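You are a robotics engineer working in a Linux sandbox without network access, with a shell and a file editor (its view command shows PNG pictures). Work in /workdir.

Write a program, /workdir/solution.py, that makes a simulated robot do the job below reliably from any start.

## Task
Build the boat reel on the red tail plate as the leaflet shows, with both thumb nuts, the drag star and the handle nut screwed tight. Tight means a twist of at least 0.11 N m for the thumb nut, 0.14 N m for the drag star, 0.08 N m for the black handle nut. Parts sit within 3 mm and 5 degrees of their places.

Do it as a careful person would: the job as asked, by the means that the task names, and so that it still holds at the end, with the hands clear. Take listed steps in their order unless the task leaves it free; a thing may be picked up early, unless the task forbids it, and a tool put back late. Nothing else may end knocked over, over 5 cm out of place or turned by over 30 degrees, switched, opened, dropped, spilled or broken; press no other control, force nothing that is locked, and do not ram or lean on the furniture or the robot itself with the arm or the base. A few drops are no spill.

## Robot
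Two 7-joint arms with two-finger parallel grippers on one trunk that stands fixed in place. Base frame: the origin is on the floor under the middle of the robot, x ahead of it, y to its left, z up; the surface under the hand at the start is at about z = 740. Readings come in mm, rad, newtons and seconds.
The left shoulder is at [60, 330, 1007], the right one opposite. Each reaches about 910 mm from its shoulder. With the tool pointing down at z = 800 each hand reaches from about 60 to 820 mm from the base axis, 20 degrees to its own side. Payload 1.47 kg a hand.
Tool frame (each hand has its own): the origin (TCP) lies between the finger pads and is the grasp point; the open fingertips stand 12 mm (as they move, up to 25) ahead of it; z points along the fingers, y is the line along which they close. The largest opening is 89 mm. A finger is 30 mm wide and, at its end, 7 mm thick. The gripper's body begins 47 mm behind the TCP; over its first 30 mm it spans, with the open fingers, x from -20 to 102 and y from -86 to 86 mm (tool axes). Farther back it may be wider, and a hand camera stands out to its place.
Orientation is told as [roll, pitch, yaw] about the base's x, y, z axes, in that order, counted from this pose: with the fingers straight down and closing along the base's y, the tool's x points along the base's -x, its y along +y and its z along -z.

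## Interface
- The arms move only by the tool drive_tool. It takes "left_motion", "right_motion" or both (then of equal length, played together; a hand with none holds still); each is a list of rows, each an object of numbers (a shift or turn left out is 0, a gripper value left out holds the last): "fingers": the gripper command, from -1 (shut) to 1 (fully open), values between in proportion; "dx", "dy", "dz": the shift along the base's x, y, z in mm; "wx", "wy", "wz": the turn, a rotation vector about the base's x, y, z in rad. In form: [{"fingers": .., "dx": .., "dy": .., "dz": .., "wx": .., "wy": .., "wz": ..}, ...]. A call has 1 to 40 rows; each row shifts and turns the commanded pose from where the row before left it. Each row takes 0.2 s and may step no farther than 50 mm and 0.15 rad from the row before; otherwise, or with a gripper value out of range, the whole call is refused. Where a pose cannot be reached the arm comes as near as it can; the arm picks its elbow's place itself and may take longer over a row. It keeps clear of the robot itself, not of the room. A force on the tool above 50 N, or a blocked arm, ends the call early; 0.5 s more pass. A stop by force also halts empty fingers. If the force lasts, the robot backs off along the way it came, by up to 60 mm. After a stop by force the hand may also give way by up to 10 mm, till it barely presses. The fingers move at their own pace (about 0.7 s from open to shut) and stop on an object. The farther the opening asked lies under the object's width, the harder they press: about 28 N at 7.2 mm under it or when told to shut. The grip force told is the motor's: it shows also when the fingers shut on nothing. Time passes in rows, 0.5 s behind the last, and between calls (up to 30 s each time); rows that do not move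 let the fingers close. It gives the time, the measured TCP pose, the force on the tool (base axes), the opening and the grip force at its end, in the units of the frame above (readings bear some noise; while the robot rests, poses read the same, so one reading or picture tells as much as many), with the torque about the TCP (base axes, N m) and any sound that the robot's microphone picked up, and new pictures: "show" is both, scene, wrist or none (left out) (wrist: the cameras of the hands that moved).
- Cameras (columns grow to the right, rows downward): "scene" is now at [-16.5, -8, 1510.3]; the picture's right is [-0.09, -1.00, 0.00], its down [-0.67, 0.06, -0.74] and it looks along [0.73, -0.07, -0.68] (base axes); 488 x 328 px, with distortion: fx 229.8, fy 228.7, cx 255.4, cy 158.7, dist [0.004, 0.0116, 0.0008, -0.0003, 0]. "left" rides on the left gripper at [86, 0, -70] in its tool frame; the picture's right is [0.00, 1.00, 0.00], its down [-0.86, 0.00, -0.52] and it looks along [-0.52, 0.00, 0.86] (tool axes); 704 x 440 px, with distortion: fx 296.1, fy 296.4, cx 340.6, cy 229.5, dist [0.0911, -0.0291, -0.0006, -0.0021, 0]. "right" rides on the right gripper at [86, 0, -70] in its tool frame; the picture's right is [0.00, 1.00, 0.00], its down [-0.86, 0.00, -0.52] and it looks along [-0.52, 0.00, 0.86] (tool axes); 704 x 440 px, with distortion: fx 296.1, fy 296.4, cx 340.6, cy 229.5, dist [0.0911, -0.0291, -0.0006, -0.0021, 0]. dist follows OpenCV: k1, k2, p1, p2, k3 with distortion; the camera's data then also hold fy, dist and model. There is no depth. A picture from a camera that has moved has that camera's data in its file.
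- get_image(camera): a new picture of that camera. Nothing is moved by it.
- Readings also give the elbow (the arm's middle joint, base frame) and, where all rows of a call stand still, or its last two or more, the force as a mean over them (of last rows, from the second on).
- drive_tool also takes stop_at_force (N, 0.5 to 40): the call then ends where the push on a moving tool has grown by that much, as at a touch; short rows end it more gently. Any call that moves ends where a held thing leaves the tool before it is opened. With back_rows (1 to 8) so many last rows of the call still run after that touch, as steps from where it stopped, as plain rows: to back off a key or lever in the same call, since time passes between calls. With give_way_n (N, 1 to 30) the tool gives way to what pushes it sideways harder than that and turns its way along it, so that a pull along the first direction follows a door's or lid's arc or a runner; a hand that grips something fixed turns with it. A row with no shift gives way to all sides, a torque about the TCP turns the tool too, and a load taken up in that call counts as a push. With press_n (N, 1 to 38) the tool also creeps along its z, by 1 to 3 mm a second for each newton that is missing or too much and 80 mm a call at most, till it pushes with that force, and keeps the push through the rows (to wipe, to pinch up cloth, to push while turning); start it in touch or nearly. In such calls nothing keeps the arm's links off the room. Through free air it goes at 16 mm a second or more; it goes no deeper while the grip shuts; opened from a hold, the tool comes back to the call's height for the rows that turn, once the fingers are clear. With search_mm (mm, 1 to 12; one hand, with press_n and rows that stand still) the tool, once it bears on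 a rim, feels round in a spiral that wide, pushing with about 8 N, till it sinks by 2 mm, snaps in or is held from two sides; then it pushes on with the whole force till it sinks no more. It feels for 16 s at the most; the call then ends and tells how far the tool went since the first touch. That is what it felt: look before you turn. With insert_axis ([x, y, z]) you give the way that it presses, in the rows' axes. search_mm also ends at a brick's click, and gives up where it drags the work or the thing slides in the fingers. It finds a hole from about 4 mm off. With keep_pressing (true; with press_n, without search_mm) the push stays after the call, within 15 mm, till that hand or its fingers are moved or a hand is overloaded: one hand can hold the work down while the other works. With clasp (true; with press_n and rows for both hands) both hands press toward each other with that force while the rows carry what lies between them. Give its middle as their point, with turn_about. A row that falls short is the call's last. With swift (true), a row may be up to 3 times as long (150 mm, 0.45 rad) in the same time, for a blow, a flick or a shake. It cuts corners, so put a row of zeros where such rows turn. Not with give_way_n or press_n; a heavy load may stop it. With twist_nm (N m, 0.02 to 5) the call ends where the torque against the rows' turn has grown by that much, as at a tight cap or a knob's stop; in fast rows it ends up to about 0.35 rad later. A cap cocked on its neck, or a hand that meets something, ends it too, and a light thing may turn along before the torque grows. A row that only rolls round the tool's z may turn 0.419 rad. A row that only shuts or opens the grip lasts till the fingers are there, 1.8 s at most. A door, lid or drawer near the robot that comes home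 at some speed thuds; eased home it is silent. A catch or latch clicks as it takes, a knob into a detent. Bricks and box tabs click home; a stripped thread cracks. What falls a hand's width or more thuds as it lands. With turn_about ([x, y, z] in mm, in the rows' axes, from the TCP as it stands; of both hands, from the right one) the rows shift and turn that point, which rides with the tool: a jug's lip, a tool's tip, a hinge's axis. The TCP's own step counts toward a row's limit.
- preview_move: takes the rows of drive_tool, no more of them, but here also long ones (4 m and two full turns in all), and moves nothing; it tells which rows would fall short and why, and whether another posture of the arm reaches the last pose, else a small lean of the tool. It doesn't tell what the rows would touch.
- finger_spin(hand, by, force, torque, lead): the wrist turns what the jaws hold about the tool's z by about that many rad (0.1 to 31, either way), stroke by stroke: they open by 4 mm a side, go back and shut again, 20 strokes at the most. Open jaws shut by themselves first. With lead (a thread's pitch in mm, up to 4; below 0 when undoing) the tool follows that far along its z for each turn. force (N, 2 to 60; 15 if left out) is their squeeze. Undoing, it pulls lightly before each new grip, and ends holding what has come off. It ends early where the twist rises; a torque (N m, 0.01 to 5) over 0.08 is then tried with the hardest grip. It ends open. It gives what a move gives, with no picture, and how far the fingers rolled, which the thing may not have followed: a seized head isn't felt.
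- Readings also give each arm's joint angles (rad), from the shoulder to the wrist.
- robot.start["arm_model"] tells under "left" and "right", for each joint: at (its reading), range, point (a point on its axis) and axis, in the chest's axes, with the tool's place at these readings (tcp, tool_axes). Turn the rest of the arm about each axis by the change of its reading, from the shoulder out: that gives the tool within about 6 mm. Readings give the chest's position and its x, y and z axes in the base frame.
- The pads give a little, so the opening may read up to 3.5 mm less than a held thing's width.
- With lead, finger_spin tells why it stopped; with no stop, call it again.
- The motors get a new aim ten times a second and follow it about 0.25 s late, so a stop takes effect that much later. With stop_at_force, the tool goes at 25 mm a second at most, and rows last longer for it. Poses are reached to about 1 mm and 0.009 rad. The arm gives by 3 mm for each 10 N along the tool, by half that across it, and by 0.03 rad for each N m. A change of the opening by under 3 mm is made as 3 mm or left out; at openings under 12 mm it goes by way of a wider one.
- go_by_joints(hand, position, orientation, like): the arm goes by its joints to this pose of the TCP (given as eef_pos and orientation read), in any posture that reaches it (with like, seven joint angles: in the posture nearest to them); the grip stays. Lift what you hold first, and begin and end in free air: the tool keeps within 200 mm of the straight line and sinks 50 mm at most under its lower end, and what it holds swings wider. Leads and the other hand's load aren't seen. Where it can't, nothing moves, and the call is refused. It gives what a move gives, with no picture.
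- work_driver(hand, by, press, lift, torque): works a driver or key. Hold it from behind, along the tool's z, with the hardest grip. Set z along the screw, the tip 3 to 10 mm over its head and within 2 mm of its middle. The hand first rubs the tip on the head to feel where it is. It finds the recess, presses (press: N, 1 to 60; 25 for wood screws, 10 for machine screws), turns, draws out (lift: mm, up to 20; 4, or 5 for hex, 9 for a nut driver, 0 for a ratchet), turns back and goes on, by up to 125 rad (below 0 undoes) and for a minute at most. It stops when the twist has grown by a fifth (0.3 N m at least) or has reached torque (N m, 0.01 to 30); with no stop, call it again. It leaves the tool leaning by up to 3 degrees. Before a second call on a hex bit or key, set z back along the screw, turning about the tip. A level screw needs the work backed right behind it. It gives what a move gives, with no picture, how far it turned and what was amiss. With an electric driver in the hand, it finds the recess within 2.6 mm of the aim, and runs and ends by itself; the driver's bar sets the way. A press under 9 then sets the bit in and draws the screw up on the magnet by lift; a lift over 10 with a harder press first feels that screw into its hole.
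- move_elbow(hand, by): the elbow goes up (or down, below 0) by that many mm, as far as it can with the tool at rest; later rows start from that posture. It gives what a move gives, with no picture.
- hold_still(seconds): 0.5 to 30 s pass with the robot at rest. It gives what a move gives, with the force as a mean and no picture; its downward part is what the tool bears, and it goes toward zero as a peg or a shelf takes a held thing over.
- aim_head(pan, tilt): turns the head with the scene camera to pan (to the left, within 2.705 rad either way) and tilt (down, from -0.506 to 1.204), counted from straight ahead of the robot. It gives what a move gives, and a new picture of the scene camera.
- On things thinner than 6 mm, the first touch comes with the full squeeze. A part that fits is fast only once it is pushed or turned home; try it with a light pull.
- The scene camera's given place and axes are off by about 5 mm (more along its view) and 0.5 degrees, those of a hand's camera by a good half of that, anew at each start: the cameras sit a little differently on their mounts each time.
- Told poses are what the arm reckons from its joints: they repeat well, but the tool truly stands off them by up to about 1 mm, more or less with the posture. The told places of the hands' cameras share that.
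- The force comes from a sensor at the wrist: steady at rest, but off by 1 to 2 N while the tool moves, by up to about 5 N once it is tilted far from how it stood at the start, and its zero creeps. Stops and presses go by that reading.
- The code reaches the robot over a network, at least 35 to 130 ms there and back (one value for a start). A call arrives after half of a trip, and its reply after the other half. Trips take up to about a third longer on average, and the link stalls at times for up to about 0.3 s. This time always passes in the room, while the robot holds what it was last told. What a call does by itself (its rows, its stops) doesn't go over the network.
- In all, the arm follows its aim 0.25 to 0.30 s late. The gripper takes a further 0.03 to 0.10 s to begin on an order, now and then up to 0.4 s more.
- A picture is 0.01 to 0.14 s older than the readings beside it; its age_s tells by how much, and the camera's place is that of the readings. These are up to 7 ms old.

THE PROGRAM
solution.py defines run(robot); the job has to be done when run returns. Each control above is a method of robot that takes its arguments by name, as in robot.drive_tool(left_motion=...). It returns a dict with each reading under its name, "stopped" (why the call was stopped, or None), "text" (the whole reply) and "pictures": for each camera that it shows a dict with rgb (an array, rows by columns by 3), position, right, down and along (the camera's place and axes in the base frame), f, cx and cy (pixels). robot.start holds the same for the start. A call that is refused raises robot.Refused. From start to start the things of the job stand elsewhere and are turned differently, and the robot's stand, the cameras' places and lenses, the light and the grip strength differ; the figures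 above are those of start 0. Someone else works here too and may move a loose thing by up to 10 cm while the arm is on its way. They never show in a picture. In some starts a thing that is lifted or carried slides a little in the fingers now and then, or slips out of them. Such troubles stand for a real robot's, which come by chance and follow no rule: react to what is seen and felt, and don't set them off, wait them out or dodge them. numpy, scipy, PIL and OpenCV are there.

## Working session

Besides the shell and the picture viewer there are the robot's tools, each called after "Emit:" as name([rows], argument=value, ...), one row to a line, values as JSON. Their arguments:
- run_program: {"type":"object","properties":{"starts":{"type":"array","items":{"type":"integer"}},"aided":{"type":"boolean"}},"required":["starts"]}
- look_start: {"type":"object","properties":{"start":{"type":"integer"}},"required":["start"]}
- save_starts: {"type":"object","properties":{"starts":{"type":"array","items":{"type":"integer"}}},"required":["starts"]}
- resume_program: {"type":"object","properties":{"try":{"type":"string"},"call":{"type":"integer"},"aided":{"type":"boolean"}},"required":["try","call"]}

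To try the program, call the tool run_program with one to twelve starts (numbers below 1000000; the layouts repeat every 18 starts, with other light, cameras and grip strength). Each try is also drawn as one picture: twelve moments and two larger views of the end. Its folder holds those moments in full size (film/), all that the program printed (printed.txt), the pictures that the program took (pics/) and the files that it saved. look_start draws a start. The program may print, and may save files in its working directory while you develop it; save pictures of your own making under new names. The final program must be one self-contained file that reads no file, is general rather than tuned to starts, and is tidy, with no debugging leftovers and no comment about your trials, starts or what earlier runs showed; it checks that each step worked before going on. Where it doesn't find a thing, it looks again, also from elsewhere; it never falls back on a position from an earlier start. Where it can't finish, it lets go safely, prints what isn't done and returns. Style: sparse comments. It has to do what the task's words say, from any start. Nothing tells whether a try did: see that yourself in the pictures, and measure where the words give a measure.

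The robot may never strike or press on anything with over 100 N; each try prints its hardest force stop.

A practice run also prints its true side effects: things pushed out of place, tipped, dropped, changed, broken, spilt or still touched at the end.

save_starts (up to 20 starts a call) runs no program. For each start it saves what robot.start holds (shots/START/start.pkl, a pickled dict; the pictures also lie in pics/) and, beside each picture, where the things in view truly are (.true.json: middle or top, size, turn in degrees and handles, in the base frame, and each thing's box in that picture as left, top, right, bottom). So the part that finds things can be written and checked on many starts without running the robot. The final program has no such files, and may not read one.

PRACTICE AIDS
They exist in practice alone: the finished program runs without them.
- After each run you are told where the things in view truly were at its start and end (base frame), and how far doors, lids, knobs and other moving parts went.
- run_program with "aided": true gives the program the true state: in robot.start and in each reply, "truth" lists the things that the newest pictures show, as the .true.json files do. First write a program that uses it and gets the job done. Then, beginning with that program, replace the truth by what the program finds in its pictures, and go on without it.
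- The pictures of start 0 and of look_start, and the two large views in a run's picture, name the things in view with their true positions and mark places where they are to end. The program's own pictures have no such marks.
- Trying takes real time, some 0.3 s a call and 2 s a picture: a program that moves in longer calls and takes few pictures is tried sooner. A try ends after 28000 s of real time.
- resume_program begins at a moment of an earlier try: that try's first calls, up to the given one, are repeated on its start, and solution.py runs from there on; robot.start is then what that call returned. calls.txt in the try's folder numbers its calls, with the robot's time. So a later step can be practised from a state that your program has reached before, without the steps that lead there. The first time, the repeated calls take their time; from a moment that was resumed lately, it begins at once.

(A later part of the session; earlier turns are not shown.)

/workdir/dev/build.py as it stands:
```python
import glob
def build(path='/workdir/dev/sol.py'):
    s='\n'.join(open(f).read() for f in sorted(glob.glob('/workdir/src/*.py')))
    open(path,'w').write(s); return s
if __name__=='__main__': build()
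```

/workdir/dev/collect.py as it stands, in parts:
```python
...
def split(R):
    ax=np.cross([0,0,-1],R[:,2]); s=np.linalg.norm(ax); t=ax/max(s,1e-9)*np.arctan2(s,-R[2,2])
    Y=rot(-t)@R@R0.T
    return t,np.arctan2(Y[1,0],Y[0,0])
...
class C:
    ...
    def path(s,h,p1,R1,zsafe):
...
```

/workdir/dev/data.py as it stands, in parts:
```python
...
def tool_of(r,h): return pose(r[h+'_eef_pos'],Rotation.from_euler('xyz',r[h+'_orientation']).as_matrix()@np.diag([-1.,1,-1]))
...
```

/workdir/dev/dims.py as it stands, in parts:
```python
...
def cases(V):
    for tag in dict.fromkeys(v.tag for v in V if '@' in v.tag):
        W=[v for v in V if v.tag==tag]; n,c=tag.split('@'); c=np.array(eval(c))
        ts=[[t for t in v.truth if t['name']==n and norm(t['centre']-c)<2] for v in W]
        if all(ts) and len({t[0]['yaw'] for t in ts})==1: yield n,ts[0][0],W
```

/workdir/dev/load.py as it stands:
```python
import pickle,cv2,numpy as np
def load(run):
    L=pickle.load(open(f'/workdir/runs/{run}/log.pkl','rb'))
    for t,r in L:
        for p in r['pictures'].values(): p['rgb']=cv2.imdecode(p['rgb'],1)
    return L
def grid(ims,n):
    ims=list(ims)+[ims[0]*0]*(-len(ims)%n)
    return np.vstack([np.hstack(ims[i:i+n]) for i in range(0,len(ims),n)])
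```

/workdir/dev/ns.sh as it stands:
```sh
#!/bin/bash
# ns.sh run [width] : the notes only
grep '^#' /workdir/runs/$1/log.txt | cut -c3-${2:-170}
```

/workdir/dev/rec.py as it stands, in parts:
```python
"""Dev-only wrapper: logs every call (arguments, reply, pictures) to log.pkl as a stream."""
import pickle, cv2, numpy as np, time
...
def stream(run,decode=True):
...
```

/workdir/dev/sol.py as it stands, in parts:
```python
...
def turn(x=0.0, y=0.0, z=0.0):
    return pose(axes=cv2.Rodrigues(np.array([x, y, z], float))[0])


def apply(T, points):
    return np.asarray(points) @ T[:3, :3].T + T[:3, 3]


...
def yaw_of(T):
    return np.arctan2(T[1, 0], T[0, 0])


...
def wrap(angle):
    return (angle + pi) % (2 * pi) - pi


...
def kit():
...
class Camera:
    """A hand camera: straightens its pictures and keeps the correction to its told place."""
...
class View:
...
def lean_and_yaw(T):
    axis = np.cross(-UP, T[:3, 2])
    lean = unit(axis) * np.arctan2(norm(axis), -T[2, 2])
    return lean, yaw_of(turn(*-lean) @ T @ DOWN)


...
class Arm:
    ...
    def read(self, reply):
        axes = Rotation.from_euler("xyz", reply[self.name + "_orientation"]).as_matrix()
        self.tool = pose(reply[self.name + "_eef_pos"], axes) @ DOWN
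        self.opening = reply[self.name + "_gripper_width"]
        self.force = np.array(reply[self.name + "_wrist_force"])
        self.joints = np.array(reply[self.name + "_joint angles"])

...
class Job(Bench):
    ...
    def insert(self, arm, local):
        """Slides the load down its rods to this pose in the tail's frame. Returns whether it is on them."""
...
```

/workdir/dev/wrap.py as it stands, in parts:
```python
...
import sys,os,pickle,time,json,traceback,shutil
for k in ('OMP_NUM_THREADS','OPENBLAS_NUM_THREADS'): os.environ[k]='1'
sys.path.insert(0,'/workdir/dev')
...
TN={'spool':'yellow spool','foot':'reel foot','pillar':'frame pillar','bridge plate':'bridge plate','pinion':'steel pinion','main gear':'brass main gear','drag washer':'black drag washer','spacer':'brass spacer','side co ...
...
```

View /workdir/v/a.png

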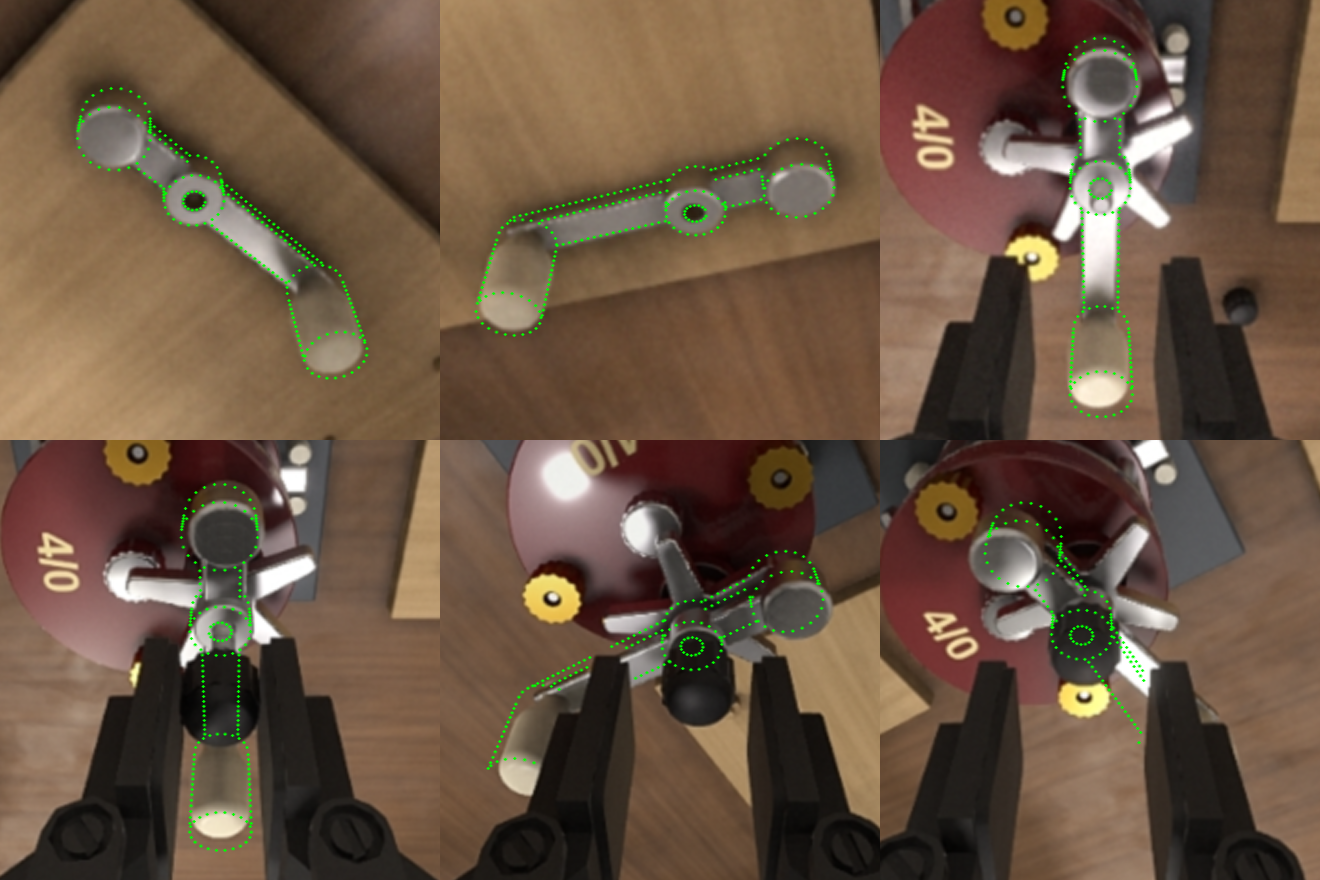

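```bash
cd /workdir; cat > /tmp/tr2.py <<'E'
import sys,glob; sys.path.insert(0,'/workdir/dev')
from rec import stream
for d in sorted(glob.glob('runs/%s*'%sys.argv[1])):
    last=None; out=[]
    for tag,r in stream(d[5:],False):
        if tag!='handle_nut' or 't' not in r: continue
        ts=[t for t in r.get('truth',[]) if t['name']=='crank handle']
        if not ts: continue
        y=ts[0]['yaw']; kw=r['call'][2]; h='left' if 'left_motion' in kw else 'right'
        if last is None or abs(y-last)>1.5:
            rows=kw.get(h+'_motion',[]); wz=sum(x['wz'] for x in rows)
            out.append('%d:%.0f(t%d z%.1f wz%.1f w%.0f%s)'%(r['call'][0],y,ts[0]['tilt'],r[h+'_eef_pos'][2],wz,r[h+'_gripper_width'],' STOP' if r['stopped'] else '')); last=y
    print(d[5:],*out)
E
python3 /tmp/tr2.py 018
```

```text
018_start18 760:-88(t2 z821.7 wz-0.8 w88) 772:-90(t3 z903.9 wz0.0 w18)
018_start20 618:-92(t3 z803.8 wz0.3 w89)
018_start21 523:-89(t2 z804.0 wz-0.3 w89) 567:-91(t2 z903.1 wz-2.6 w18)
018_start22 637:-90(t3 z809.8 wz0.0 w89)
018_start23 549:-89(t2 z820.5 wz-1.1 w89) 565:-91(t3 z906.7 wz0.0 w18)
018_start25
018_start26
018_start27 707:-90(t2 z813.2 wz-0.4 w89)
018_start32 512:-90(t3 z801.6 wz0.6 w89) 568:-92(t3 z897.9 wz-3.9 w18)
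018_start35 542:-91(t3 z818.1 wz0.0 w89) 554:-89(t2 z904.4 wz0.0 w18 STOP) 601:-75(t2 z898.7 wz3.9 w27) 612:-78(t2 z897.6 wz0.0 w27)
```

```bash
cd /workdir; cat > /tmp/tr3.py <<'E'
import sys,glob; sys.path.insert(0,'/workdir/dev')
from rec import stream
import numpy as np
for d in sorted(glob.glob('runs/%s*'%sys.argv[1])):
    L=stream(d[5:],False); txt=open(d+'/log.txt').read().split('\n')
    ends=[int(txt[i-1].split()[0]) for i,l in enumerate(txt) if l.startswith('# SCREWED')]
    tail=None; tr={}
    for tag,r in L:
        if 't' not in r: continue
        for t in r.get('truth',[]):
            if t['name']=='tail plate': tail=t
        for t in r.get('truth',[]):
            if t['name'] in('thumb nut','drag star') and t['centre'][2]>830 and t['centre'][2]<852:
                k=t['name'][0]+('' if t['name'][0]=='d' else '+' if t['centre'][0]>tail['centre'][0] else '-')
                tr.setdefault(k,[]).append((r['call'][0],t['yaw']-tail['yaw']))
    s=d[5:]
    for k,e in zip(('t+','t-','d'),ends):
        a=[(n,y) for n,y in tr.get(k,[]) if n>=e-2]
        if a:
            dy=[((y-a[0][1]+180)%360-180) for n,y in a]; s+='  %s end%d drift %.0f..%.0f last %.0f'%(k,e,min(dy),max(dy),dy[-1])
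    print(s)
E
python3 /tmp/tr3.py 018; cat runs/018_start35/printed.txt; for s in 18 21 27; do dev/ns.sh 018_start$s 200 | sed -n '/FIT thumb/,$p' | grep -E 'STROKES|STOP|SCREWED|BITES' | cut -c1-60 | paste -sd'|' | sed 's/stroke //g' | cut -c1-2500; done
```

```text
018_start18  t+ end413 drift 0..2 last 2  t- end509 drift -1..1 last 0  d end580 drift 0..1 last 1
018_start20  t+ end382 drift 0..1 last 1  t- end510 drift 0..1 last 0  d end598 drift -1..0 last -1
018_start21  t+ end314 drift 0..1 last 0  t- end413 drift 0..1 last 0  d end507 drift 0..1 last 1
018_start22  t+ end422 drift -1..0 last 0  t- end523 drift 0..1 last 0  d end592 drift 0..1 last 0
018_start23  t+ end344 drift 0..1 last 1  t- end465 drift 0..1 last 1  d end532 drift -1..0 last 0
018_start25  t+ end402 drift 0..1 last 1  t- end514 drift 0..1 last 1
018_start26  t+ end332 drift 0..1 last 0  t- end431 drift 0..1 last 1
018_start27  t+ end412 drift -1..1 last 0  t- end511 drift -1..0 last 0  d end614 drift 0..1 last 1
018_start32  t+ end297 drift 0..1 last 0  t- end392 drift 0..1 last 0  d end468 drift 0..0 last 0
018_start35  t+ end352 drift 0..1 last 1  t- end451 drift 0..1 last 1  d end521 drift -1..0 last 0
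The reel is built.
BITES True w0.7 True|STROKES ('left', '52 deg', '[729 51 863 ln8 sp636 ro1.0]')|0.26/0.91 0.05 0.12 STOP 730.1 50.9 F 0.1 0.3 0.1|0.77/0.91 0.05 0.14 STOP 730.1 50.9 F 0.0 0.2 0.3|0.13/0.91 0.05 0.14 STOP 730.2 50.8 F 0.0 -0.3 0.4|SCREWED [730.2 51.4 838.4] t0 y-157 TRUE d[-0.2 -2.4 0.6] t0|BITES True w0.4 True|STROKES ('right', '120 deg', '[649 49 861 ln0 sp633 ro-0.0]'|0.33/2.09 0.05 0.12 STOP 651.1 50.0 F 0.2 0.9 0.8|0.21/1.77 0.05 0.14 STOP 651.1 50.1 F 0.5 1.0 0.4|SCREWED [651.5 50.1 838.5] t0 y180 TRUE d[-0.5 -0.1 0.5] t0 |BITES True w0.1 True|STROKES ('left', '225 deg', '[690 28 868 ln0 sp632 ro1.6]')|2.24/3.76 0.05 0.15000000000000002 STOP 690.7 27.4 F |0.02/1.53 0.05 0.15000000000000002 STOP 690.7 27.4 F |0.04/1.50 0.05 0.2 STOP 690.6 27.6 F 0.9 -0.1 0.2|SCREWED [689.8 29.3 849.7] t0 y107 TRUE d[0.2 -0.3 1.3] t0 y|BITES True w0.1 False|STROKES ('left', '225 deg', '[690 27 896 ln0 sp637 ro1.7]')|2.65/3.92 0.28 0.07 STOP 690.5 28.0 F 0.0 1.0 0.3|0.02/1.27 0.05 0.09 STOP 690.5 28.0 F 0.0 1.1 0.6|0.02/1.26 0.05 0.12 STOP 690.5 28.1 F 0.5 0.9 0.3|SCREWED [691.3 28.1 875.7] t0 y95 TRUE d[-1.3 -1.1 1.3] t0 y
BITES True w-0.2 True|STROKES ('right', '83 deg', '[728 -1 863 ln12 sp638 ro0.8]')|0.77/1.43 0.05 0.12 STOP 729.6 0.1 F -0.5 0.5 0.0|0.03/1.44 0.05 0.12 STOP 729.6 0.2 F -0.3 0.8 -0.3|0.06/1.40 0.05 0.14 STOP 729.6 0.1 F -0.1 0.6 0.0|SCREWED [729.4 0.9 838.8] t0 y-118 TRUE d[0.6 -0.9 0.2] t0 y|BITES True w-0.2 True|STROKES ('right', '120 deg', '[650 1 861 ln0 sp609 ro0.0]')|1.75/2.09 0.05 0.12 STOP 650.9 1.2 F 0.1 0.5 -0.1|0.14/2.09 0.05 0.12 STOP 650.9 1.2 F -0.1 -0.1 -0.3|0.27/1.95 0.05 0.14 STOP 650.9 1.2 F -0.3 0.7 -0.3|SCREWED [651.9 1.3 838.7] t0 y-173 TRUE d[-0.9 -0.3 0.3] t0 |BITES True w-0.7 True|STROKES ('right', '225 deg', '[691 -21 868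 ln0 sp636 ro1.7]'|2.37/3.77 0.05 0.15000000000000002 STOP 690.7 -22.2 F|0.02/1.40 0.05 0.15000000000000002 STOP 690.7 -22.4 F|0.08/1.38 0.05 0.2 STOP 690.5 -22.7 F 0.6 -0.7 0.0|SCREWED [689.6 -20.0 851.3] t0 y152 TRUE d[3.4 -5.0 -0.3] t0|BITES True w-0.3 True|STROKES ('right', '150 deg', '[692 -22 897 ln4 sp637 ro1.3]'|2.60/2.61 0.28 0.07 STOP 691.0 -22.5 F 1.0 0.8 -0.1|0.01/2.61 0.05 0.09 STOP 690.9 -22.6 F 0.3 0.2 -0.1|0.02/2.60 0.05 0.12 STOP 690.9 -22.6 F 0.2 0.5 -0.5|SCREWED [691.8 -20.7 876.9] t0 y-83 TRUE d[-0.8 -2.3 0.1] t0
BITES True w-0.5 True|STROKES ('right', '105 deg', '[728 -49 862 ln8 sp639 ro1.1]'|0.43/1.83 0.05 0.12 STOP 729.2 -50.9 F 0.5 -1.2 -0.3|0.03/1.40 0.05 0.12 STOP 729.4 -50.8 F 1.0 -1.1 -0.5|0.34/1.36 0.05 0.14 STOP 729.5 -50.9 F 0.2 -0.7 -0.6|SCREWED [728.0 -50.2 838.1] t0 y-144 TRUE d[2.0 0.2 0.9] t0 |BITES True w-0.3 True|STROKES ('right', '120 deg', '[649 -50 860 ln0 sp585 ro0.1]'|0.10/2.09 0.05 0.12 STOP 651.1 -49.5 F 0.9 -0.8 -0.3|0.54/1.99 0.05 0.14 STOP 651.2 -49.6 F 0.7 -0.4 -0.3|0.04/1.45 0.05 0.14 STOP 651.2 -49.8 F 0.1 -1.8 -0.1|SCREWED [651.1 -48.9 837.8] t0 y171 TRUE d[-0.1 -0.1 1.2] t0|BITES True w-0.7 True|STROKES ('right', '225 deg', '[691 -72 867 ln0 sp615 ro1.7]'|2.28/3.77 0.05 0.15000000000000002 STOP 690.3 -73.3 F|0.02/1.49 0.05 0.15000000000000002 STOP 690.3 -73.2 F|0.04/1.47 0.05 0.2 STOP 690.3 -73.2 F 1.2 -0.8 0.8|SCREWED [688.9 -72.3 850.5] t0 y158 TRUE d[3.1 0.3 0.5] t0 y|BITES False w-0.6 False|BITES True w-0.6 True|STROKES ('right', '225 deg', '[689 -73 896 ln0 sp619 ro1.7]'|2.54/3.92 0.28 0.07 STOP 689.5 -73.2 F -0.4 -1.2 0.4|0.01/1.38 0.05 0.09 STOP 689.5 -73.3 F 0.6 -0.5 0.6|0.00/1.37 0.05 0.12 STOP 689.5 -73.2 F 0.9 -0.1 0.9|SCREWED [689.1 -72.5 875.7] t0 y153 TRUE d[0.9 -0.5 1.3] t0 
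```

```bash
cd /workdir; cat > /tmp/ins.py <<'E'
import sys; sys.path.insert(0,'/workdir/dev')
from rec import stream
import numpy as np, re
import wrap
run,tag=sys.argv[1:3]; lo,hi=(int(a) for a in sys.argv[3:5]) if len(sys.argv)>3 else (0,9999)
notes={}; n=0
for l in open('runs/%s/log.txt'%run):
    if l[0]=='#': notes.setdefault(n,[]).append(l.strip())
    elif l[0].isdigit(): n=int(l.split()[0])
name=wrap.TN[tag.replace('_',' ')]
for t,r in stream(run,False):
    n=r['call'][0]
    if t!=tag or not lo<=n<=hi: continue
    kw=r['call'][2]; h='left' if 'left_motion' in kw else 'right'
    if 'stop_at_force' in kw and r[h+'_gripper_force']>5:
        p=np.array(r[h+'_eef_pos']); ts=[x for x in r['truth'] if x['name']==name]; ta=[x for x in r['truth'] if x['name']=='tail plate']
        x=min(ts,key=lambda x:np.linalg.norm(x['centre'][:2]-p[:2])) if ts else None
        print(n,'saf',kw['stop_at_force'],p.round(1),'F',r[h+'_wrist_force'],'STOP' if r['stopped'] else '',x and '%s t%d y%d z%d'%(x['centre'][:2],x['tilt'],x['yaw'],x['foot_top_z'][0]),ta and '%s y%d t%d'%(ta[0]['centre'][:2],ta[0]['yaw'],ta[0]['tilt']))
    for l in notes.get(n,[]):
        if re.match('# (GRIP|REEL|INSERT|PLAN|HEIGHT)',l): print('   ',l[2:130])
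E
python3 /tmp/ins.py 018_start35 side_cover; python3 /tmp/ins.py 018_start27 side_cover | head -30; python3 /tmp/ins.py 018_start25 pillar
```

```text
    PLAN 1s side cover right  c2.2 [682 -147 792 ln13 sp621 ro-1.4] [591 -75 861 ln0 sp523 ro1.7] goal z815 t0 tipz 22.0
    GRIP moved -0.6 0.0 -0.2 -0.5 -0.4 -0.1 e0.84 n175 [590.2 -47.7 902.7] t1 y0 TRUE d[0.8 -0.3 -0.7] t0 y0 z887
    REEL [589.5 -48.7 752.2] y0.4 TRUE 590 -50 y0 z752
173 saf 3.5 [592.7 -74.2 880.6] F [0.2, 0.7, -0.6]  [592.0, -49.0] t1 y-90 z833 [590.0, -56.0] y-90 t0
174 saf 3.5 [592.7 -74.1 876.2] F [0.7, 1.0, -0.1] STOP [592.0, -49.0] t1 y-90 z828 [590.0, -56.0] y-90 t0
    GRIP moved -0.2 -0.1 0.1 -0.0 -0.1 -0.2 e0.83 n180 [589.8 -49.0 847.6] t0 y1 TRUE d[1.2 -0.0 -0.6] t1 y0 z831
    REEL [589.5 -48.7 752.3] y0.2 TRUE 590 -50 y0 z752
177 saf 5 [592.9 -74.2 876.4] F [0.4, 1.0, 0.2] STOP [591.0, -49.0] t1 y-89 z828 [590.0, -56.0] y-90 t0
    GRIP moved 0.3 0.0 -0.1 -0.0 -0.1 -0.1 e0.83 n180 [589.3 -49.1 848.2] t0 y-0 TRUE d[0.7 -0.9 -0.2] t1 y0 z832
    REEL [589.5 -48.7 752.3] y0.1 TRUE 590 -50 y0 z752
180 saf 6 [591.2 -74.6 876.4] F [0.2, 1.1, 0.2] STOP [590.0, -49.0] t1 y-90 z828 [590.0, -56.0] y-90 t0
183 saf 7 [592.3 -75.5 876.4] F [0.3, 0.4, 0.7] STOP [591.0, -50.0] t1 y-89 z828 [590.0, -56.0] y-90 t0
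186 saf 8 [592.7 -72.5 876.5] F [0.2, 0.7, 0.5] STOP [592.0, -48.0] t1 y-90 z828 [590.0, -56.0] y-90 t0
189 saf 9 [590.8 -74.3 876.3] F [0.1, 0.6, 0.4] STOP [590.0, -49.0] t1 y-90 z828 [590.0, -56.0] y-90 t0
192 saf 9 [593.6 -75.7 876.4] F [0.2, 0.5, 0.6] STOP [592.0, -51.0] t1 y-89 z828 [590.0, -55.0] y-90 t0
195 saf 9 [592.  -72.6 875.5] F [0.2, 0.5, -0.5] STOP [591.0, -48.0] t5 y-90 z822 [590.0, -55.0] y-90 t0
198 saf 9 [590.5 -76.3 876.7] F [0.3, 0.5, 0.1] STOP [590.0, -52.0] t3 y-90 z826 [590.0, -55.0] y-90 t0
    GRIP moved 0.9 -1.3 -1.0 -2.2 -1.3 -0.4 e0.82 n170 [588.6 -51.5 847.3] t3 y-0 TRUE d[1.4 -0.5 -0.3] t3 y0 z829
    REEL [589.9 -48.6 752.3] y0.0 TRUE 590 -49 y0 z752
201 saf 9 [594.7 -74.1 875.8] F [0.3, 0.1, 0.7] STOP [593.0, -48.0] t1 y-90 z828 [590.0, -55.0] y-90 t0
204 saf 9 [591.4 -73.5 876. ] F [0.3, 0.5, 0.3] STOP [590.0, -47.0] t1 y-90 z828 [590.0, -55.0] y-90 t0
207 saf 9 [594.4 -77.4 876. ] F [0.3, 0.7, 0.8] STOP [593.0, -51.0] t1 y-90 z828 [590.0, -55.0] y-90 t0
210 saf 9 [593.5 -71.9 875.3] F [0.2, 1.1, 0.5] STOP [592.0, -47.0] t3 y-90 z825 [590.0, -55.0] y-90 t0
213 saf 9 [590.2 -75.9 876.4] F [0.1, 0.2, 0.8] STOP [589.0, -51.0] t3 y-90 z826 [590.0, -55.0] y-90 t0
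216 saf 9 [595.1 -76.  876.3] F [-0.7, 0.4, 0.8] STOP [593.0, -51.0] t2 y-89 z826 [590.0, -55.0] y-90 t0
219 saf 9 [591.7 -71.9 876. ] F [0.2, 0.5, 0.9] STOP [590.0, -46.0] t2 y-90 z827 [590.0, -55.0] y-90 t0
222 saf 9 [592.6 -78.8 876.1] F [0.4, 0.4, 1.2] STOP [591.0, -53.0] t1 y-90 z827 [590.0, -55.0] y-90 t0
225 saf 9 [595.1 -72.2 875.7] F [0.4, 0.4, 0.7] STOP [593.0, -47.0] t2 y-90 z826 [590.0, -55.0] y-90 t0
    INSERT False h80.2
    GRIP moved 1.2 -0.1 0.1 -0.8 -0.2 -0.1 e0.82 n161 [403.7 19.8 780.1] t1 y-135 TRUE d[0.3 0.2 -1.1] t1 y-135 z763
230 saf 3 [384.8  38.4 787. ] F [0.2, 0.7, -0.1] STOP [405.0, 21.0] t0 y135 z740 [590.0, -55.0] y-90 t0
    PLAN 1s side cover right  c1.1 [382 39 787 ln0 sp414 ro-1.1] [593 -77 861 ln0 sp524 ro1.7] goal z814 t0 tipz 22.0
    GRIP moved -1.3 0.6 0.1 -0.1 -0.3 0.8 e0.84 n175 [588.1 -48.4 903.1] t0 y0 TRUE d[0.9 -0.6 -0.1] t0 y0 z887
    REEL [590.1 -48.8 752.2] y0.0 TRUE 590 -49 y0 z752
243 saf 3.5 [594.4 -77.9 882.3] F [0.2, 0.6, -0.1]  [592.0, -50.0] t0 y-90 z834 [590.0, -55.0] y-90 t0
244 saf 3.5 [594.5 -77.6 877. ] F [1.0, 0.6, 0.8] STOP [592.0, -50.0] t0 y-90 z829 [590.0, -55.0] y-90 t0
    GRIP moved -0.0 -0.0 0.0 -0.0 -0.1 -0.1 e0.82 n174 [589.7 -48.6 848.4] t0 y0 TRUE d[1.3 -0.4 -0.4] t1 y0 z832
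    REEL [589.8 -49.1 752.2] y-0.1 TRUE 590 -49 y0 z752
247 saf 5 [594.  -77.9 862.2] F [0.5, 0.5, 0.4] STOP [591.0, -49.0] t0 y-89 z814 [590.0, -55.0] y-90 t0
    INSERT True h0.7
    HEIGHT 0.46373841985928266 [589.8 -49.1 829.2] t0 y-0 TRUE d[1.2 0.1 -0.2] t0 y0 z814
    PLAN 1s side cover right  c1.6 [752 -242 799 ln0 sp623 ro0.9] [688 -75 861 ln0 sp610 ro0.7] goal z814 t0 tipz 22.0
    GRIP moved -1.6 0.5 -0.2 0.3 -0.1 1.4 e0.83 n188 [688.2 -49.0 900.7] t0 y1 TRUE d[0.8 1.0 1.3] t0 y0 z887
    REEL [689.2 -49.6 751.8] y-0.5 TRUE 690 -49 y0 z752
210 saf 3.5 [689.4 -74.7 879.9] F [0.3, -0.1, -0.3]  [691.0, -49.0] t0 y-92 z834 [690.0, -55.0] y-90 t0
211 saf 3.5 [689.4 -74.1 874.5] F [0.1, 0.0, 0.8] STOP [691.0, -48.0] t0 y-92 z829 [690.0, -55.0] y-90 t0
    GRIP moved 0.1 -0.1 0.0 0.0 -0.0 -0.4 e0.79 n188 [689.3 -50.2 846.1] t0 y-1 TRUE d[0.7 0.2 0.9] t0 y0 z831
    REEL [689.1 -49.3 751.6] y-0.8 TRUE 690 -49 y0 z752
214 saf 5 [688.9 -74.4 870.5] F [0.0, -0.3, -0.4] STOP [690.0, -49.0] t0 y-91 z825 [690.0, -55.0] y-90 t0
    GRIP moved -0.0 0.5 -0.1 0.2 -0.0 -0.0 e0.79 n186 [689.4 -49.2 843.4] t0 y-1 TRUE d[0.6 0.2 0.6] t0 y-2 z829
    REEL [689.3 -49.3 751.6] y-0.9 TRUE 690 -49 y0 z752
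217 saf 6 [687.9 -74.4 870.5] F [0.1, -0.4, 0.5] STOP [689.0, -49.0] t0 y-92 z824 [690.0, -55.0] y-90 t0
220 saf 7 [689.7 -75.2 871.4] F [-0.1, -0.4, 0.9] STOP [691.0, -50.0] t0 y-91 z825 [690.0, -55.0] y-90 t0
223 saf 8 [689.9 -73.7 874.5] F [-0.2, -0.3, 0.6] STOP [691.0, -48.0] t0 y-92 z828 [690.0, -55.0] y-90 t0
226 saf 9 [687.3 -74.2 874.5] F [-0.1, 0.1, 0.6] STOP [689.0, -49.0] t0 y-92 z829 [690.0, -55.0] y-90 t0
229 saf 9 [690.3 -75.7 874.5] F [0.0, 0.1, 0.8] STOP [692.0, -50.0] t0 y-91 z828 [690.0, -55.0] y-90 t0
232 saf 9 [688.4 -72.6 874.6] F [0.0, -0.2, 1.0] STOP [690.0, -47.0] t0 y-92 z828 [690.0, -55.0] y-90 t0
235 saf 9 [687.9 -76.5 874.6] F [0.0, -0.2, 1.0] STOP [689.0, -51.0] t0 y-91 z828 [690.0, -55.0] y-90 t0
    GRIP moved 0.2 -0.1 -0.1 -0.1 0.0 0.1 e0.79 n188 [687.9 -52.3 846.0] t1 y-1 TRUE d[1.1 0.3 1.0] t1 y0 z831
    REEL [689.8 -49.3 751.4] y-0.8 TRUE 690 -49 y0 z752
238 saf 9 [691.4 -73.9 874.4] F [-0.3, -0.1, 1.1] STOP [693.0, -48.0] t1 y-91 z828 [690.0, -55.0] y-90 t0
241 saf 9 [687.  -73.5 874.5] F [0.0, 0.2, 1.1] STOP [689.0, -48.0] t0 y-92 z829 [690.0, -55.0] y-90 t0
244 saf 9 [690.9 -77.2 874.6] F [0.1, -0.2, 0.9] STOP [692.0, -51.0] t0 y-91 z829 [690.0, -55.0] y-90 t0
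247 saf 9 [690.  -72.2 874.3] F [-0.1, 0.0, 0.8] STOP [691.0, -47.0] t1 y-92 z828 [690.0, -55.0] y-90 t0
250 saf 9 [686.6 -75.7 874.3] F [-0.1, -0.5, 0.8] STOP [688.0, -50.0] t0 y-91 z829 [690.0, -55.0] y-90 t0
253 saf 9 [691.7 -75.2 874.4] F [0.3, 0.0, 0.6] STOP [693.0, -50.0] t1 y-92 z828 [690.0, -55.0] y-90 t0
256 saf 9 [688.1 -72.  874.2] F [0.1, -0.1, 1.1] STOP [690.0, -47.0] t1 y-92 z828 [690.0, -55.0] y-90 t0
259 saf 9 [688.8 -78.2 874.4] F [-0.2, -0.1, 0.7] STOP [690.0, -52.0] t0 y-91 z829 [690.0, -55.0] y-90 t0
262 saf 9 [692.1 -72.2 874.3] F [0.2, -0.1, 0.3] STOP [693.0, -47.0] t1 y-91 z828 [690.0, -55.0] y-90 t0
    INSERT False h80.2
    GRIP moved -0.4 -0.0 0.0 -0.0 0.0 0.1 e0.80 n186 [448.3 0.5 780.0] t0 y-23 TRUE d[0.7 -0.5 1.0] t1 y-22 z765
    PLAN 2s pillar right  c1.7 [695 89 807 ln15 sp625 ro0.2] [684 -99 822 ln15 sp533 ro-0.5] goal z767 t0 tipz 30.5
    GRIP moved 0.8 1.8 -0.0 0.1 0.1 -0.0 e0.80 n33 [677.1 -97.5 872.6] t0 y90 TRUE d[1.9 -1.5 0.4] t1 y68 z851
    REEL [639.4 -98.0 753.5] y-0.3 TRUE 640 -99 y0 z752
75 saf 3.5 [686.3 -98.6 895.4] F [-0.4, -1.1, 0.3] STOP [680.0, -99.0] t0 y-21 z841 [640.0, -105.0] y-90 t0
    GRIP moved 0.2 0.2 -0.0 -0.1 0.0 0.0 e0.78 n36 [679.1 -98.8 866.2] t0 y90 TRUE d[1.9 -1.2 0.8] t0 y68 z845
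    REEL [639.4 -98.0 753.6] y-0.2 TRUE 640 -99 y0 z752
79 saf 3.5 [687.8 -99.5 896.4] F [0.5, -1.0, 0.5] STOP [682.0, -100.0] t0 y-21 z842 [640.0, -105.0] y-90 t0
    GRIP moved 0.3 -0.2 -0.3 0.2 -0.0 0.0 e0.80 n40 [678.2 -97.6 867.0] t1 y90 TRUE d[1.8 -1.4 1.0] t0 y68 z846
    REEL [639.6 -97.8 753.6] y-0.3 TRUE 640 -99 y0 z752
83 saf 3.5 [685.8 -99.  851. ] F [0.3, -1.0, -0.4]  [680.0, -99.0] t0 y-21 z797 [640.0, -105.0] y-90 t0
84 saf 3.5 [686.1 -99.2 820.3] F [-0.1, -0.8, 1.1]  [680.0, -99.0] t0 y-21 z766 [640.0, -105.0] y-90 t0
    INSERT True h-2.3
    HEIGHT 0.26496836607930163 [678.6 -98.0 789.4] t0 y90 TRUE d[1.4 -1.0 -1.4] t0 y68 z766
    PLAN 3s pillar right  c2.0 [767 -102 780 ln15 sp613 ro0.6] [591 -97 807 ln15 sp449 ro-0.6] goal z768 t0 tipz 15.5
    GRIP moved 0.2 2.8 0.1 6.8 -2.0 0.0 e0.62 n34 [600.5 -96.8 873.3] t7 y-76 TRUE d[-1.5 -1.2 -0.3] t0 y-99 z851
    REEL [639.6 -97.9 753.8] y-0.1 TRUE 640 -99 y0 z752
100 saf 3.5 [593.8 -98.4 883.7] F [0.6, -0.6, 0.2] STOP [600.0, -99.0] t8 y170 z842 [640.0, -105.0] y-90 t0
    GRIP moved -0.3 -0.0 -0.2 -0.1 -0.1 0.0 e0.61 n44 [599.8 -97.5 868.3] t0 y-75 TRUE d[-0.8 -1.5 -0.3] t7 y-99 z845
    REEL [639.7 -97.8 753.7] y0.3 TRUE 640 -99 y0 z752
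104 saf 3.5 [593.7 -99.5 883.6] F [0.2, -0.6, 0.8] STOP [600.0, -99.0] t7 y171 z842 [640.0, -105.0] y-90 t0
    GRIP moved -0.1 -0.0 -0.2 -0.0 0.0 -0.0 e0.64 n44 [600.1 -97.4 867.8] t0 y-75 TRUE d[-1.1 -0.6 0.2] t8 y-99 z845
    REEL [639.9 -98.0 753.8] y0.2 TRUE 640 -99 y0 z752
108 saf 3.5 [593.1 -98.4 883.5] F [0.5, -0.9, 0.2] STOP [599.0, -99.0] t8 y170 z842 [640.0, -105.0] y-90 t0
112 saf 3.5 [ 594.2 -100.3  883.4] F [0.1, -0.8, 0.5] STOP [601.0, -100.0] t7 y171 z842 [640.0, -105.0] y-90 t0
116 saf 3.5 [594.4 -97.8 883.4] F [0.4, -0.9, 0.7] STOP [601.0, -98.0] t7 y170 z842 [640.0, -105.0] y-90 t0
120 saf 3.5 [591.4 -99.8 883.8] F [0.2, -0.8, 0.2] STOP [598.0, -100.0] t7 y170 z842 [640.0, -105.0] y-90 t0
124 saf 3.5 [ 596.1 -100.5  882.4] F [1.0, -0.8, 0.3] STOP [602.0, -100.0] t7 y170 z841 [640.0, -105.0] y-89 t0
128 saf 3.5 [592.8 -97.6 883.4] F [0.5, -0.8, 0.3] STOP [599.0, -97.0] t7 y170 z842 [640.0, -105.0] y-89 t0
132 saf 3.5 [ 592.6 -100.6  883.6] F [0.1, -1.0, 0.3] STOP [599.0, -101.0] t8 y170 z842 [640.0, -105.0] y-89 t0
    GRIP moved 0.0 -0.2 -0.1 -0.1 0.0 0.0 e0.62 n37 [599.6 -100.6 867.4] t0 y-75 TRUE d[-0.6 -1.4 0.6] t8 y-99 z845
    REEL [639.2 -97.8 753.7] y0.8 TRUE 640 -99 y1 z752
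136 saf 3.5 [595.4 -98.4 883.2] F [1.0, -1.0, 0.9] STOP [602.0, -99.0] t8 y171 z842 [640.0, -105.0] y-90 t0
140 saf 3.5 [590.5 -98.4 883.6] F [0.2, -0.8, 0.2] STOP [597.0, -98.0] t7 y171 z842 [640.0, -105.0] y-90 t0
144 saf 3.5 [ 594.3 -102.4  883.5] F [0.5, -0.8, 0.3] STOP [601.0, -102.0] t8 y171 z842 [640.0, -105.0] y-90 t0
148 saf 3.5 [593.3 -96.  883.5] F [0.6, -1.1, 0.1] STOP [600.0, -96.0] t7 y170 z842 [640.0, -105.0] y-90 t0
152 saf 3.5 [ 590.4 -101.1  883.4] F [0.6, -1.2, 0.3] STOP [597.0, -101.0] t8 y171 z842 [640.0, -105.0] y-90 t0
156 saf 3.5 [596.3 -99.9 870.1] F [0.3, -0.3, 0.4] STOP [603.0, -100.0] t7 y170 z828 [640.0, -105.0] y-90 t0
    INSERT True h61.5
    HEIGHT 0.020325841451381166 [600.2 -98.3 789.6] t0 y-74 TRUE d[-0.2 -1.7 -1.6] t0 y-129 z766
```

```bash
cd /workdir; cat > dev/replay.py <<'E'
"""Replays a logged run through its own program and dumps the hover cases (first look before each insertion)."""
import sys,os,pickle,importlib.util
for k in ('OMP_NUM_THREADS','OPENBLAS_NUM_THREADS'): os.environ[k]='1'
sys.path.insert(0,'/workdir/dev')
import numpy as np, cv2
cv2.setNumThreads(1)
from rec import stream
class Replay:
    class Refused(Exception): pass
    def __init__(s,run): s.L=[r for _,r in stream(run,False)]; s.i=0; s.start=s.get(0)
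    def get(s,i):
        r=dict(s.L[i]); r['pictures']={c:{**p,'rgb':cv2.imdecode(p['rgb'],1)} for c,p in r['pictures'].items()}; return r
    def __getattr__(s,name):
        def call(**kw):
            if s.L[s.i+1]['call'][1]!=name: raise s.Refused()
            s.i+=1
            if s.L[s.i]['call'][2]!=kw: print('diverged at',s.i); raise SystemExit
            return s.get(s.i)
        return call
def module(run):
    spec=importlib.util.spec_from_file_location('used','/workdir/runs/%s/sol_used.py'%run); m=importlib.util.module_from_spec(spec); spec.loader.exec_module(m); return m
if __name__=='__main__':
  for run in sys.argv[1:]:
    m=module(run); R=Replay(run); cases=[]; fresh=[False]
    ins,ref=m.Job.insert,m.Job.refit_grip
    def insert(j,arm,local): fresh[0]=local; r=ins(j,arm,local); fresh[0]=False; return r
    def refit(j,arm,*a):
        if fresh[0] is not False:
            cases.append(dict(run=run,n=R.i,arm=arm.name,part=j.parts.index(arm.held),grip=arm.grip,tool=arm.tool,opening=arm.opening,fix=arm.camera.fix,white=arm.camera.white,
              pic=R.L[R.i]['pictures'][arm.name],tail=j.tail,jig=j.jig,local=fresh[0],built=[(j.parts.index(p),p.pose) for p in j.built],
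              after=[{k:v for k,v in r.items() if k not in('pictures','text')} for r in R.L[R.i-3:R.i+6]])); fresh[0]=False
        return ref(j,arm,*a)
    m.Job.insert,m.Job.refit_grip=insert,refit
    try: m.run(R)
    except (SystemExit,IndexError): pass
    pickle.dump(cases,open('/workdir/runs/%s/hover.pkl'%run,'wb')); print(run,len(cases))
E
(python3 dev/replay.py 018_start{18,20,21,22,23} > /tmp/r1.txt 2>&1 &) ; timeout 570 python3 dev/replay.py 018_start{25,26,27,32,35}; cat /tmp/r1.txt
```

```text
Stopped: the drag star doesn't get tight. Not fitted: drag star, crank, handle nut
018_start25 14
Stopped: the drag star doesn't get tight. Not fitted: drag star, crank, handle nut
018_start26 14
The reel is built.
018_start27 17
The reel is built.
018_start32 15
The reel is built.
018_start35 16
```

```bash
cd /workdir; sleep 20; cat /tmp/r1.txt; cat > dev/hov.py <<'E'
import sys,glob; sys.path.insert(0,'/workdir/dev')
from data import *
import wrap
from sol import wrap as wr
PARTS=kit(); CAM={}
def cases(pat='018'):
    out=[]
    for f in sorted(glob.glob('/workdir/runs/%s*/hover.pkl'%pat)):
        for c in pickle.load(open(f,'rb')):
            p={**c['pic'],'rgb':cv2.imdecode(c['pic']['rgb'],1)}
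            k=(c['run'],c['arm'])
            if k not in CAM: CAM[k]=Camera(p)
            cam=CAM[k]; cam.fix=c['fix']; cam.white=c['white']
            c['view']=View(cam,p,c['tool'],c['opening']); c['P']=P=PARTS[c['part']]
            offs=[];tails=[];ty=[];py=[];tl=[]
            for r in c['after'][3:7]:
                tool=tool_of(r,c['arm']); 
                if norm(tool[:3,3]-c['tool'][:3,3])>8: continue
                pred=apply(tool@c['grip'],P.shape.centre)
                ts=[t for t in r['truth'] if t['name']==wrap.TN[P.name]]
                if ts:
                    t=min(ts,key=lambda t:norm(t['centre']-pred)); offs.append(t['centre']-pred); tl.append(t['tilt'])
                    py.append(np.degrees(wr(np.radians(t['yaw']+90)-yaw_of(tool@c['grip']))))
                for t in r['truth']:
                    if t['name']=='tail plate': tails.append(np.array(t['centre'][:2])+[5.9*np.sin(np.radians(-t['yaw']-90))*1,5.9]); ty.append(t['yaw']+90)
            if not offs or not tails: continue
            c['true_part']=apply(c['tool']@c['grip'],P.shape.centre)+np.mean(offs,0); c['off']=np.mean(offs,0); c['true_tail']=np.mean(tails,0); c['tail_yaw']=np.mean(ty); c['dyaw']=np.mean(py); c['tilt']=np.mean(tl)
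            out.append(c)
    return out
if __name__=='__main__':
    C=cases()
    for P in PARTS:
        s=''
        for c in C:
            if c['P'] is P:
                R=turn(z=lean_and_yaw(c['tool'])[1])[:3,:3]@np.diag([-1,1,1]); o=c['off']@R
                s+='(%.1f %.1f %.1f t%.0f%s)'%(*o,c['tilt'],' y%.1f'%((c['dyaw']+90)%180-90) if P.spins==1 else '')
        print(P.name[:6],s)
E
python3 dev/hov.py
```

```text
The reel is built.
018_start18 17
The reel is built.
018_start20 15
The reel is built.
018_start21 15
The reel is built.
018_start22 15
The reel is built.
018_start23 15
spool (1.2 1.3 -0.4 t0)(0.7 -0.1 -0.6 t0)(0.6 0.5 -1.6 t0)(-1.3 0.6 -0.2 t0)(-0.0 0.2 -1.0 t0)(0.1 -0.0 -1.3 t0)(-0.4 -0.2 -1.3 t0)(1.2 -0.7 -0.4 t0)(-0.0 -0.5 -0.6 t0)(0.2 0.4 -0.7 t0)
foot (2.0 1.3 -0.8 t178 y0.4)(-1.0 0.7 0.5 t1 y-0.8)(1.2 0.4 -0.3 t1 y-0.5)(0.3 -0.5 2.1 t1 y0.7)(-0.4 -0.2 -0.1 t1 y-0.9)(-0.1 0.1 -0.3 t1 y-0.2)(0.9 -0.2 0.7 t1 y0.2)(-0.9 -0.2 -0.2 t1 y0.2)(0.2 -0.0 -0.1 t1 y0.5)(1.0 0.2 0.2 t1 y0.0)
pillar (-1.4 1.7 -0.3 t1)(0.5 0.4 0.1 t0)(1.5 -0.1 0.4 t1)(-0.6 -0.3 3.2 t0)(0.6 -0.3 0.5 t0)(-0.0 0.2 0.6 t0)(-0.1 -0.4 0.3 t0)(0.3 0.2 -0.1 t0)(-0.4 0.3 0.4 t0)(0.6 -0.8 -0.3 t0)
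pillar (-1.1 1.4 0.1 t0)(-0.2 0.4 -0.1 t1)(0.3 -0.2 0.1 t0)(-0.1 -0.4 0.7 t1)(-0.5 -0.1 0.0 t0)(-1.4 0.5 -0.3 t6)(0.5 0.1 0.1 t0)(-0.0 0.6 0.5 t0)(-0.2 0.0 0.1 t0)(0.7 -0.6 0.4 t1)
bridge (-0.7 0.8 0.1 t1 y0.3)(-0.1 -0.3 -0.1 t0 y-0.8)(0.7 -0.9 -1.2 t0 y-0.2)(0.0 -0.2 1.1 t0 y-0.5)(-0.5 0.1 -1.5 t0 y0.3)(1.6 -0.1 -1.9 t0 y0.5)(-0.0 0.3 -1.4 t0 y1.2)(0.2 0.3 0.7 t0 y0.5)(0.3 0.2 0.8 t0 y0.8)(-0.0 -0.5 -0.5 t0 y0.7)
pinion (2.2 0.8 0.8 t0)(-0.6 -0.4 -0.6 t0)(0.3 -0.6 -0.3 t0)(-0.3 0.1 1.7 t4)(-0.2 0.1 -0.0 t0)(2.2 0.5 -1.4 t6)(0.1 -0.4 0.1 t0)(0.8 -0.5 0.2 t0)(-0.7 0.2 -0.1 t0)(0.0 0.1 0.2 t5)
main g (1.4 1.3 0.3 t1)(-1.9 0.9 0.1 t0)(-0.2 -0.3 -0.3 t0)(0.3 -0.1 -0.1 t0)(-0.1 0.1 -0.3 t0)(1.3 0.3 -0.5 t0)(-0.2 0.0 0.0 t1)(0.1 -0.9 -0.2 t0)(-0.0 -0.1 0.0 t0)(-0.6 -0.2 -2.0 t1)
drag w (1.5 1.5 0.7 t0)(-2.1 0.5 0.4 t0)(0.5 0.4 -0.6 t0)(-0.2 0.8 2.9 t0)(-0.2 -0.1 -0.0 t0)(0.5 0.2 0.4 t0)(1.2 -0.3 0.8 t1)(1.0 -0.8 0.0 t0)(0.4 -0.2 0.4 t0)(0.1 -0.4 -0.3 t1)
spacer (-1.8 0.5 0.1 t0)(-1.4 1.5 -0.2 t0)(-1.1 0.6 -1.4 t3)(0.8 -0.2 1.3 t0)(0.4 0.1 -0.2 t1)(1.5 0.6 0.7 t0)(0.1 -0.4 0.2 t1)(0.3 -0.8 -0.5 t0)(-0.3 0.5 -0.2 t0)(1.1 0.4 0.0 t1)
side c (0.3 -0.2 0.8 t0 y-0.4)(-1.3 0.9 0.1 t0 y-0.2)(1.3 -0.7 0.5 t1 y-0.1)(-0.2 -0.2 0.0 t1 y-0.0)(0.5 -0.1 0.1 t1 y0.4)(0.7 0.4 -0.3 t1 y-0.7)(0.1 -0.0 0.9 t1 y0.0)(0.8 -1.2 0.7 t0 y-0.1)(1.1 -0.8 0.1 t1 y-0.6)(0.3 -0.6 0.2 t0 y0.5)(-0.5 0.0 -0.7 t1 y-0.1)(-0.0 -0.7 -0.0 t0 y1.2)
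thumb  (-1.2 1.2 -0.4 t0)(-1.6 0.9 0.0 t0)(-1.4 0.5 -0.1 t0)(-0.3 -0.0 1.5 t0)(0.2 0.2 -0.1 t0)(0.7 -0.1 -2.0 t1)(0.7 -0.2 -0.1 t0)(-0.1 -0.5 -0.2 t0)(0.1 0.0 0.2 t0)(0.2 0.5 0.1 t0)
thumb  (-0.3 0.1 0.2 t0)(-1.2 0.9 0.3 t0)(-0.4 0.5 -1.1 t0)(-0.8 0.7 -0.1 t0)(0.2 0.2 -0.0 t0)(0.6 0.2 -0.2 t1)(0.5 0.1 -0.1 t0)(1.1 -0.7 -0.3 t0)(-1.4 -0.4 -0.4 t0)(0.6 0.5 -0.2 t0)
drag s (0.2 -0.9 -0.1 t1)(-2.1 -1.2 0.2 t1)(2.1 2.3 0.1 t2)(-0.1 3.5 1.2 t1)(-1.1 -2.0 -0.3 t1)(1.6 0.2 -0.6 t1)(0.0 0.1 -0.9 t1)(1.4 -2.4 0.1 t1)(0.4 -0.6 -0.5 t2)(2.7 2.0 -0.1 t1)(-1.9 1.4 -0.6 t1)(-2.1 -2.9 -0.2 t0)
crank (-1.0 0.5 0.4 t1 y-0.1)(0.2 0.1 0.3 t1 y0.5)(0.1 0.1 -0.1 t1 y0.1)(-0.5 0.8 0.2 t1 y-0.7)(1.3 0.6 0.2 t1 y-0.2)(-0.2 0.2 0.2 t1 y-0.8)(0.1 0.4 0.2 t0 y0.4)(-0.1 -0.7 -0.1 t1 y0.8)(-1.4 -0.8 0.2 t1 y0.4)(-0.1 -0.1 0.3 t1 y0.9)(0.6 0.6 0.3 t0 y0.4)
handle (-0.4 -0.3 0.3 t0)(-2.0 0.9 0.1 t0)(-1.3 0.6 0.3 t0)(-0.4 -0.3 2.1 t14)(0.3 0.4 -0.2 t0)(-0.4 -0.6 0.2 t0)(0.0 -0.6 -0.2 t0)(0.9 -0.7 0.1 t1)
```

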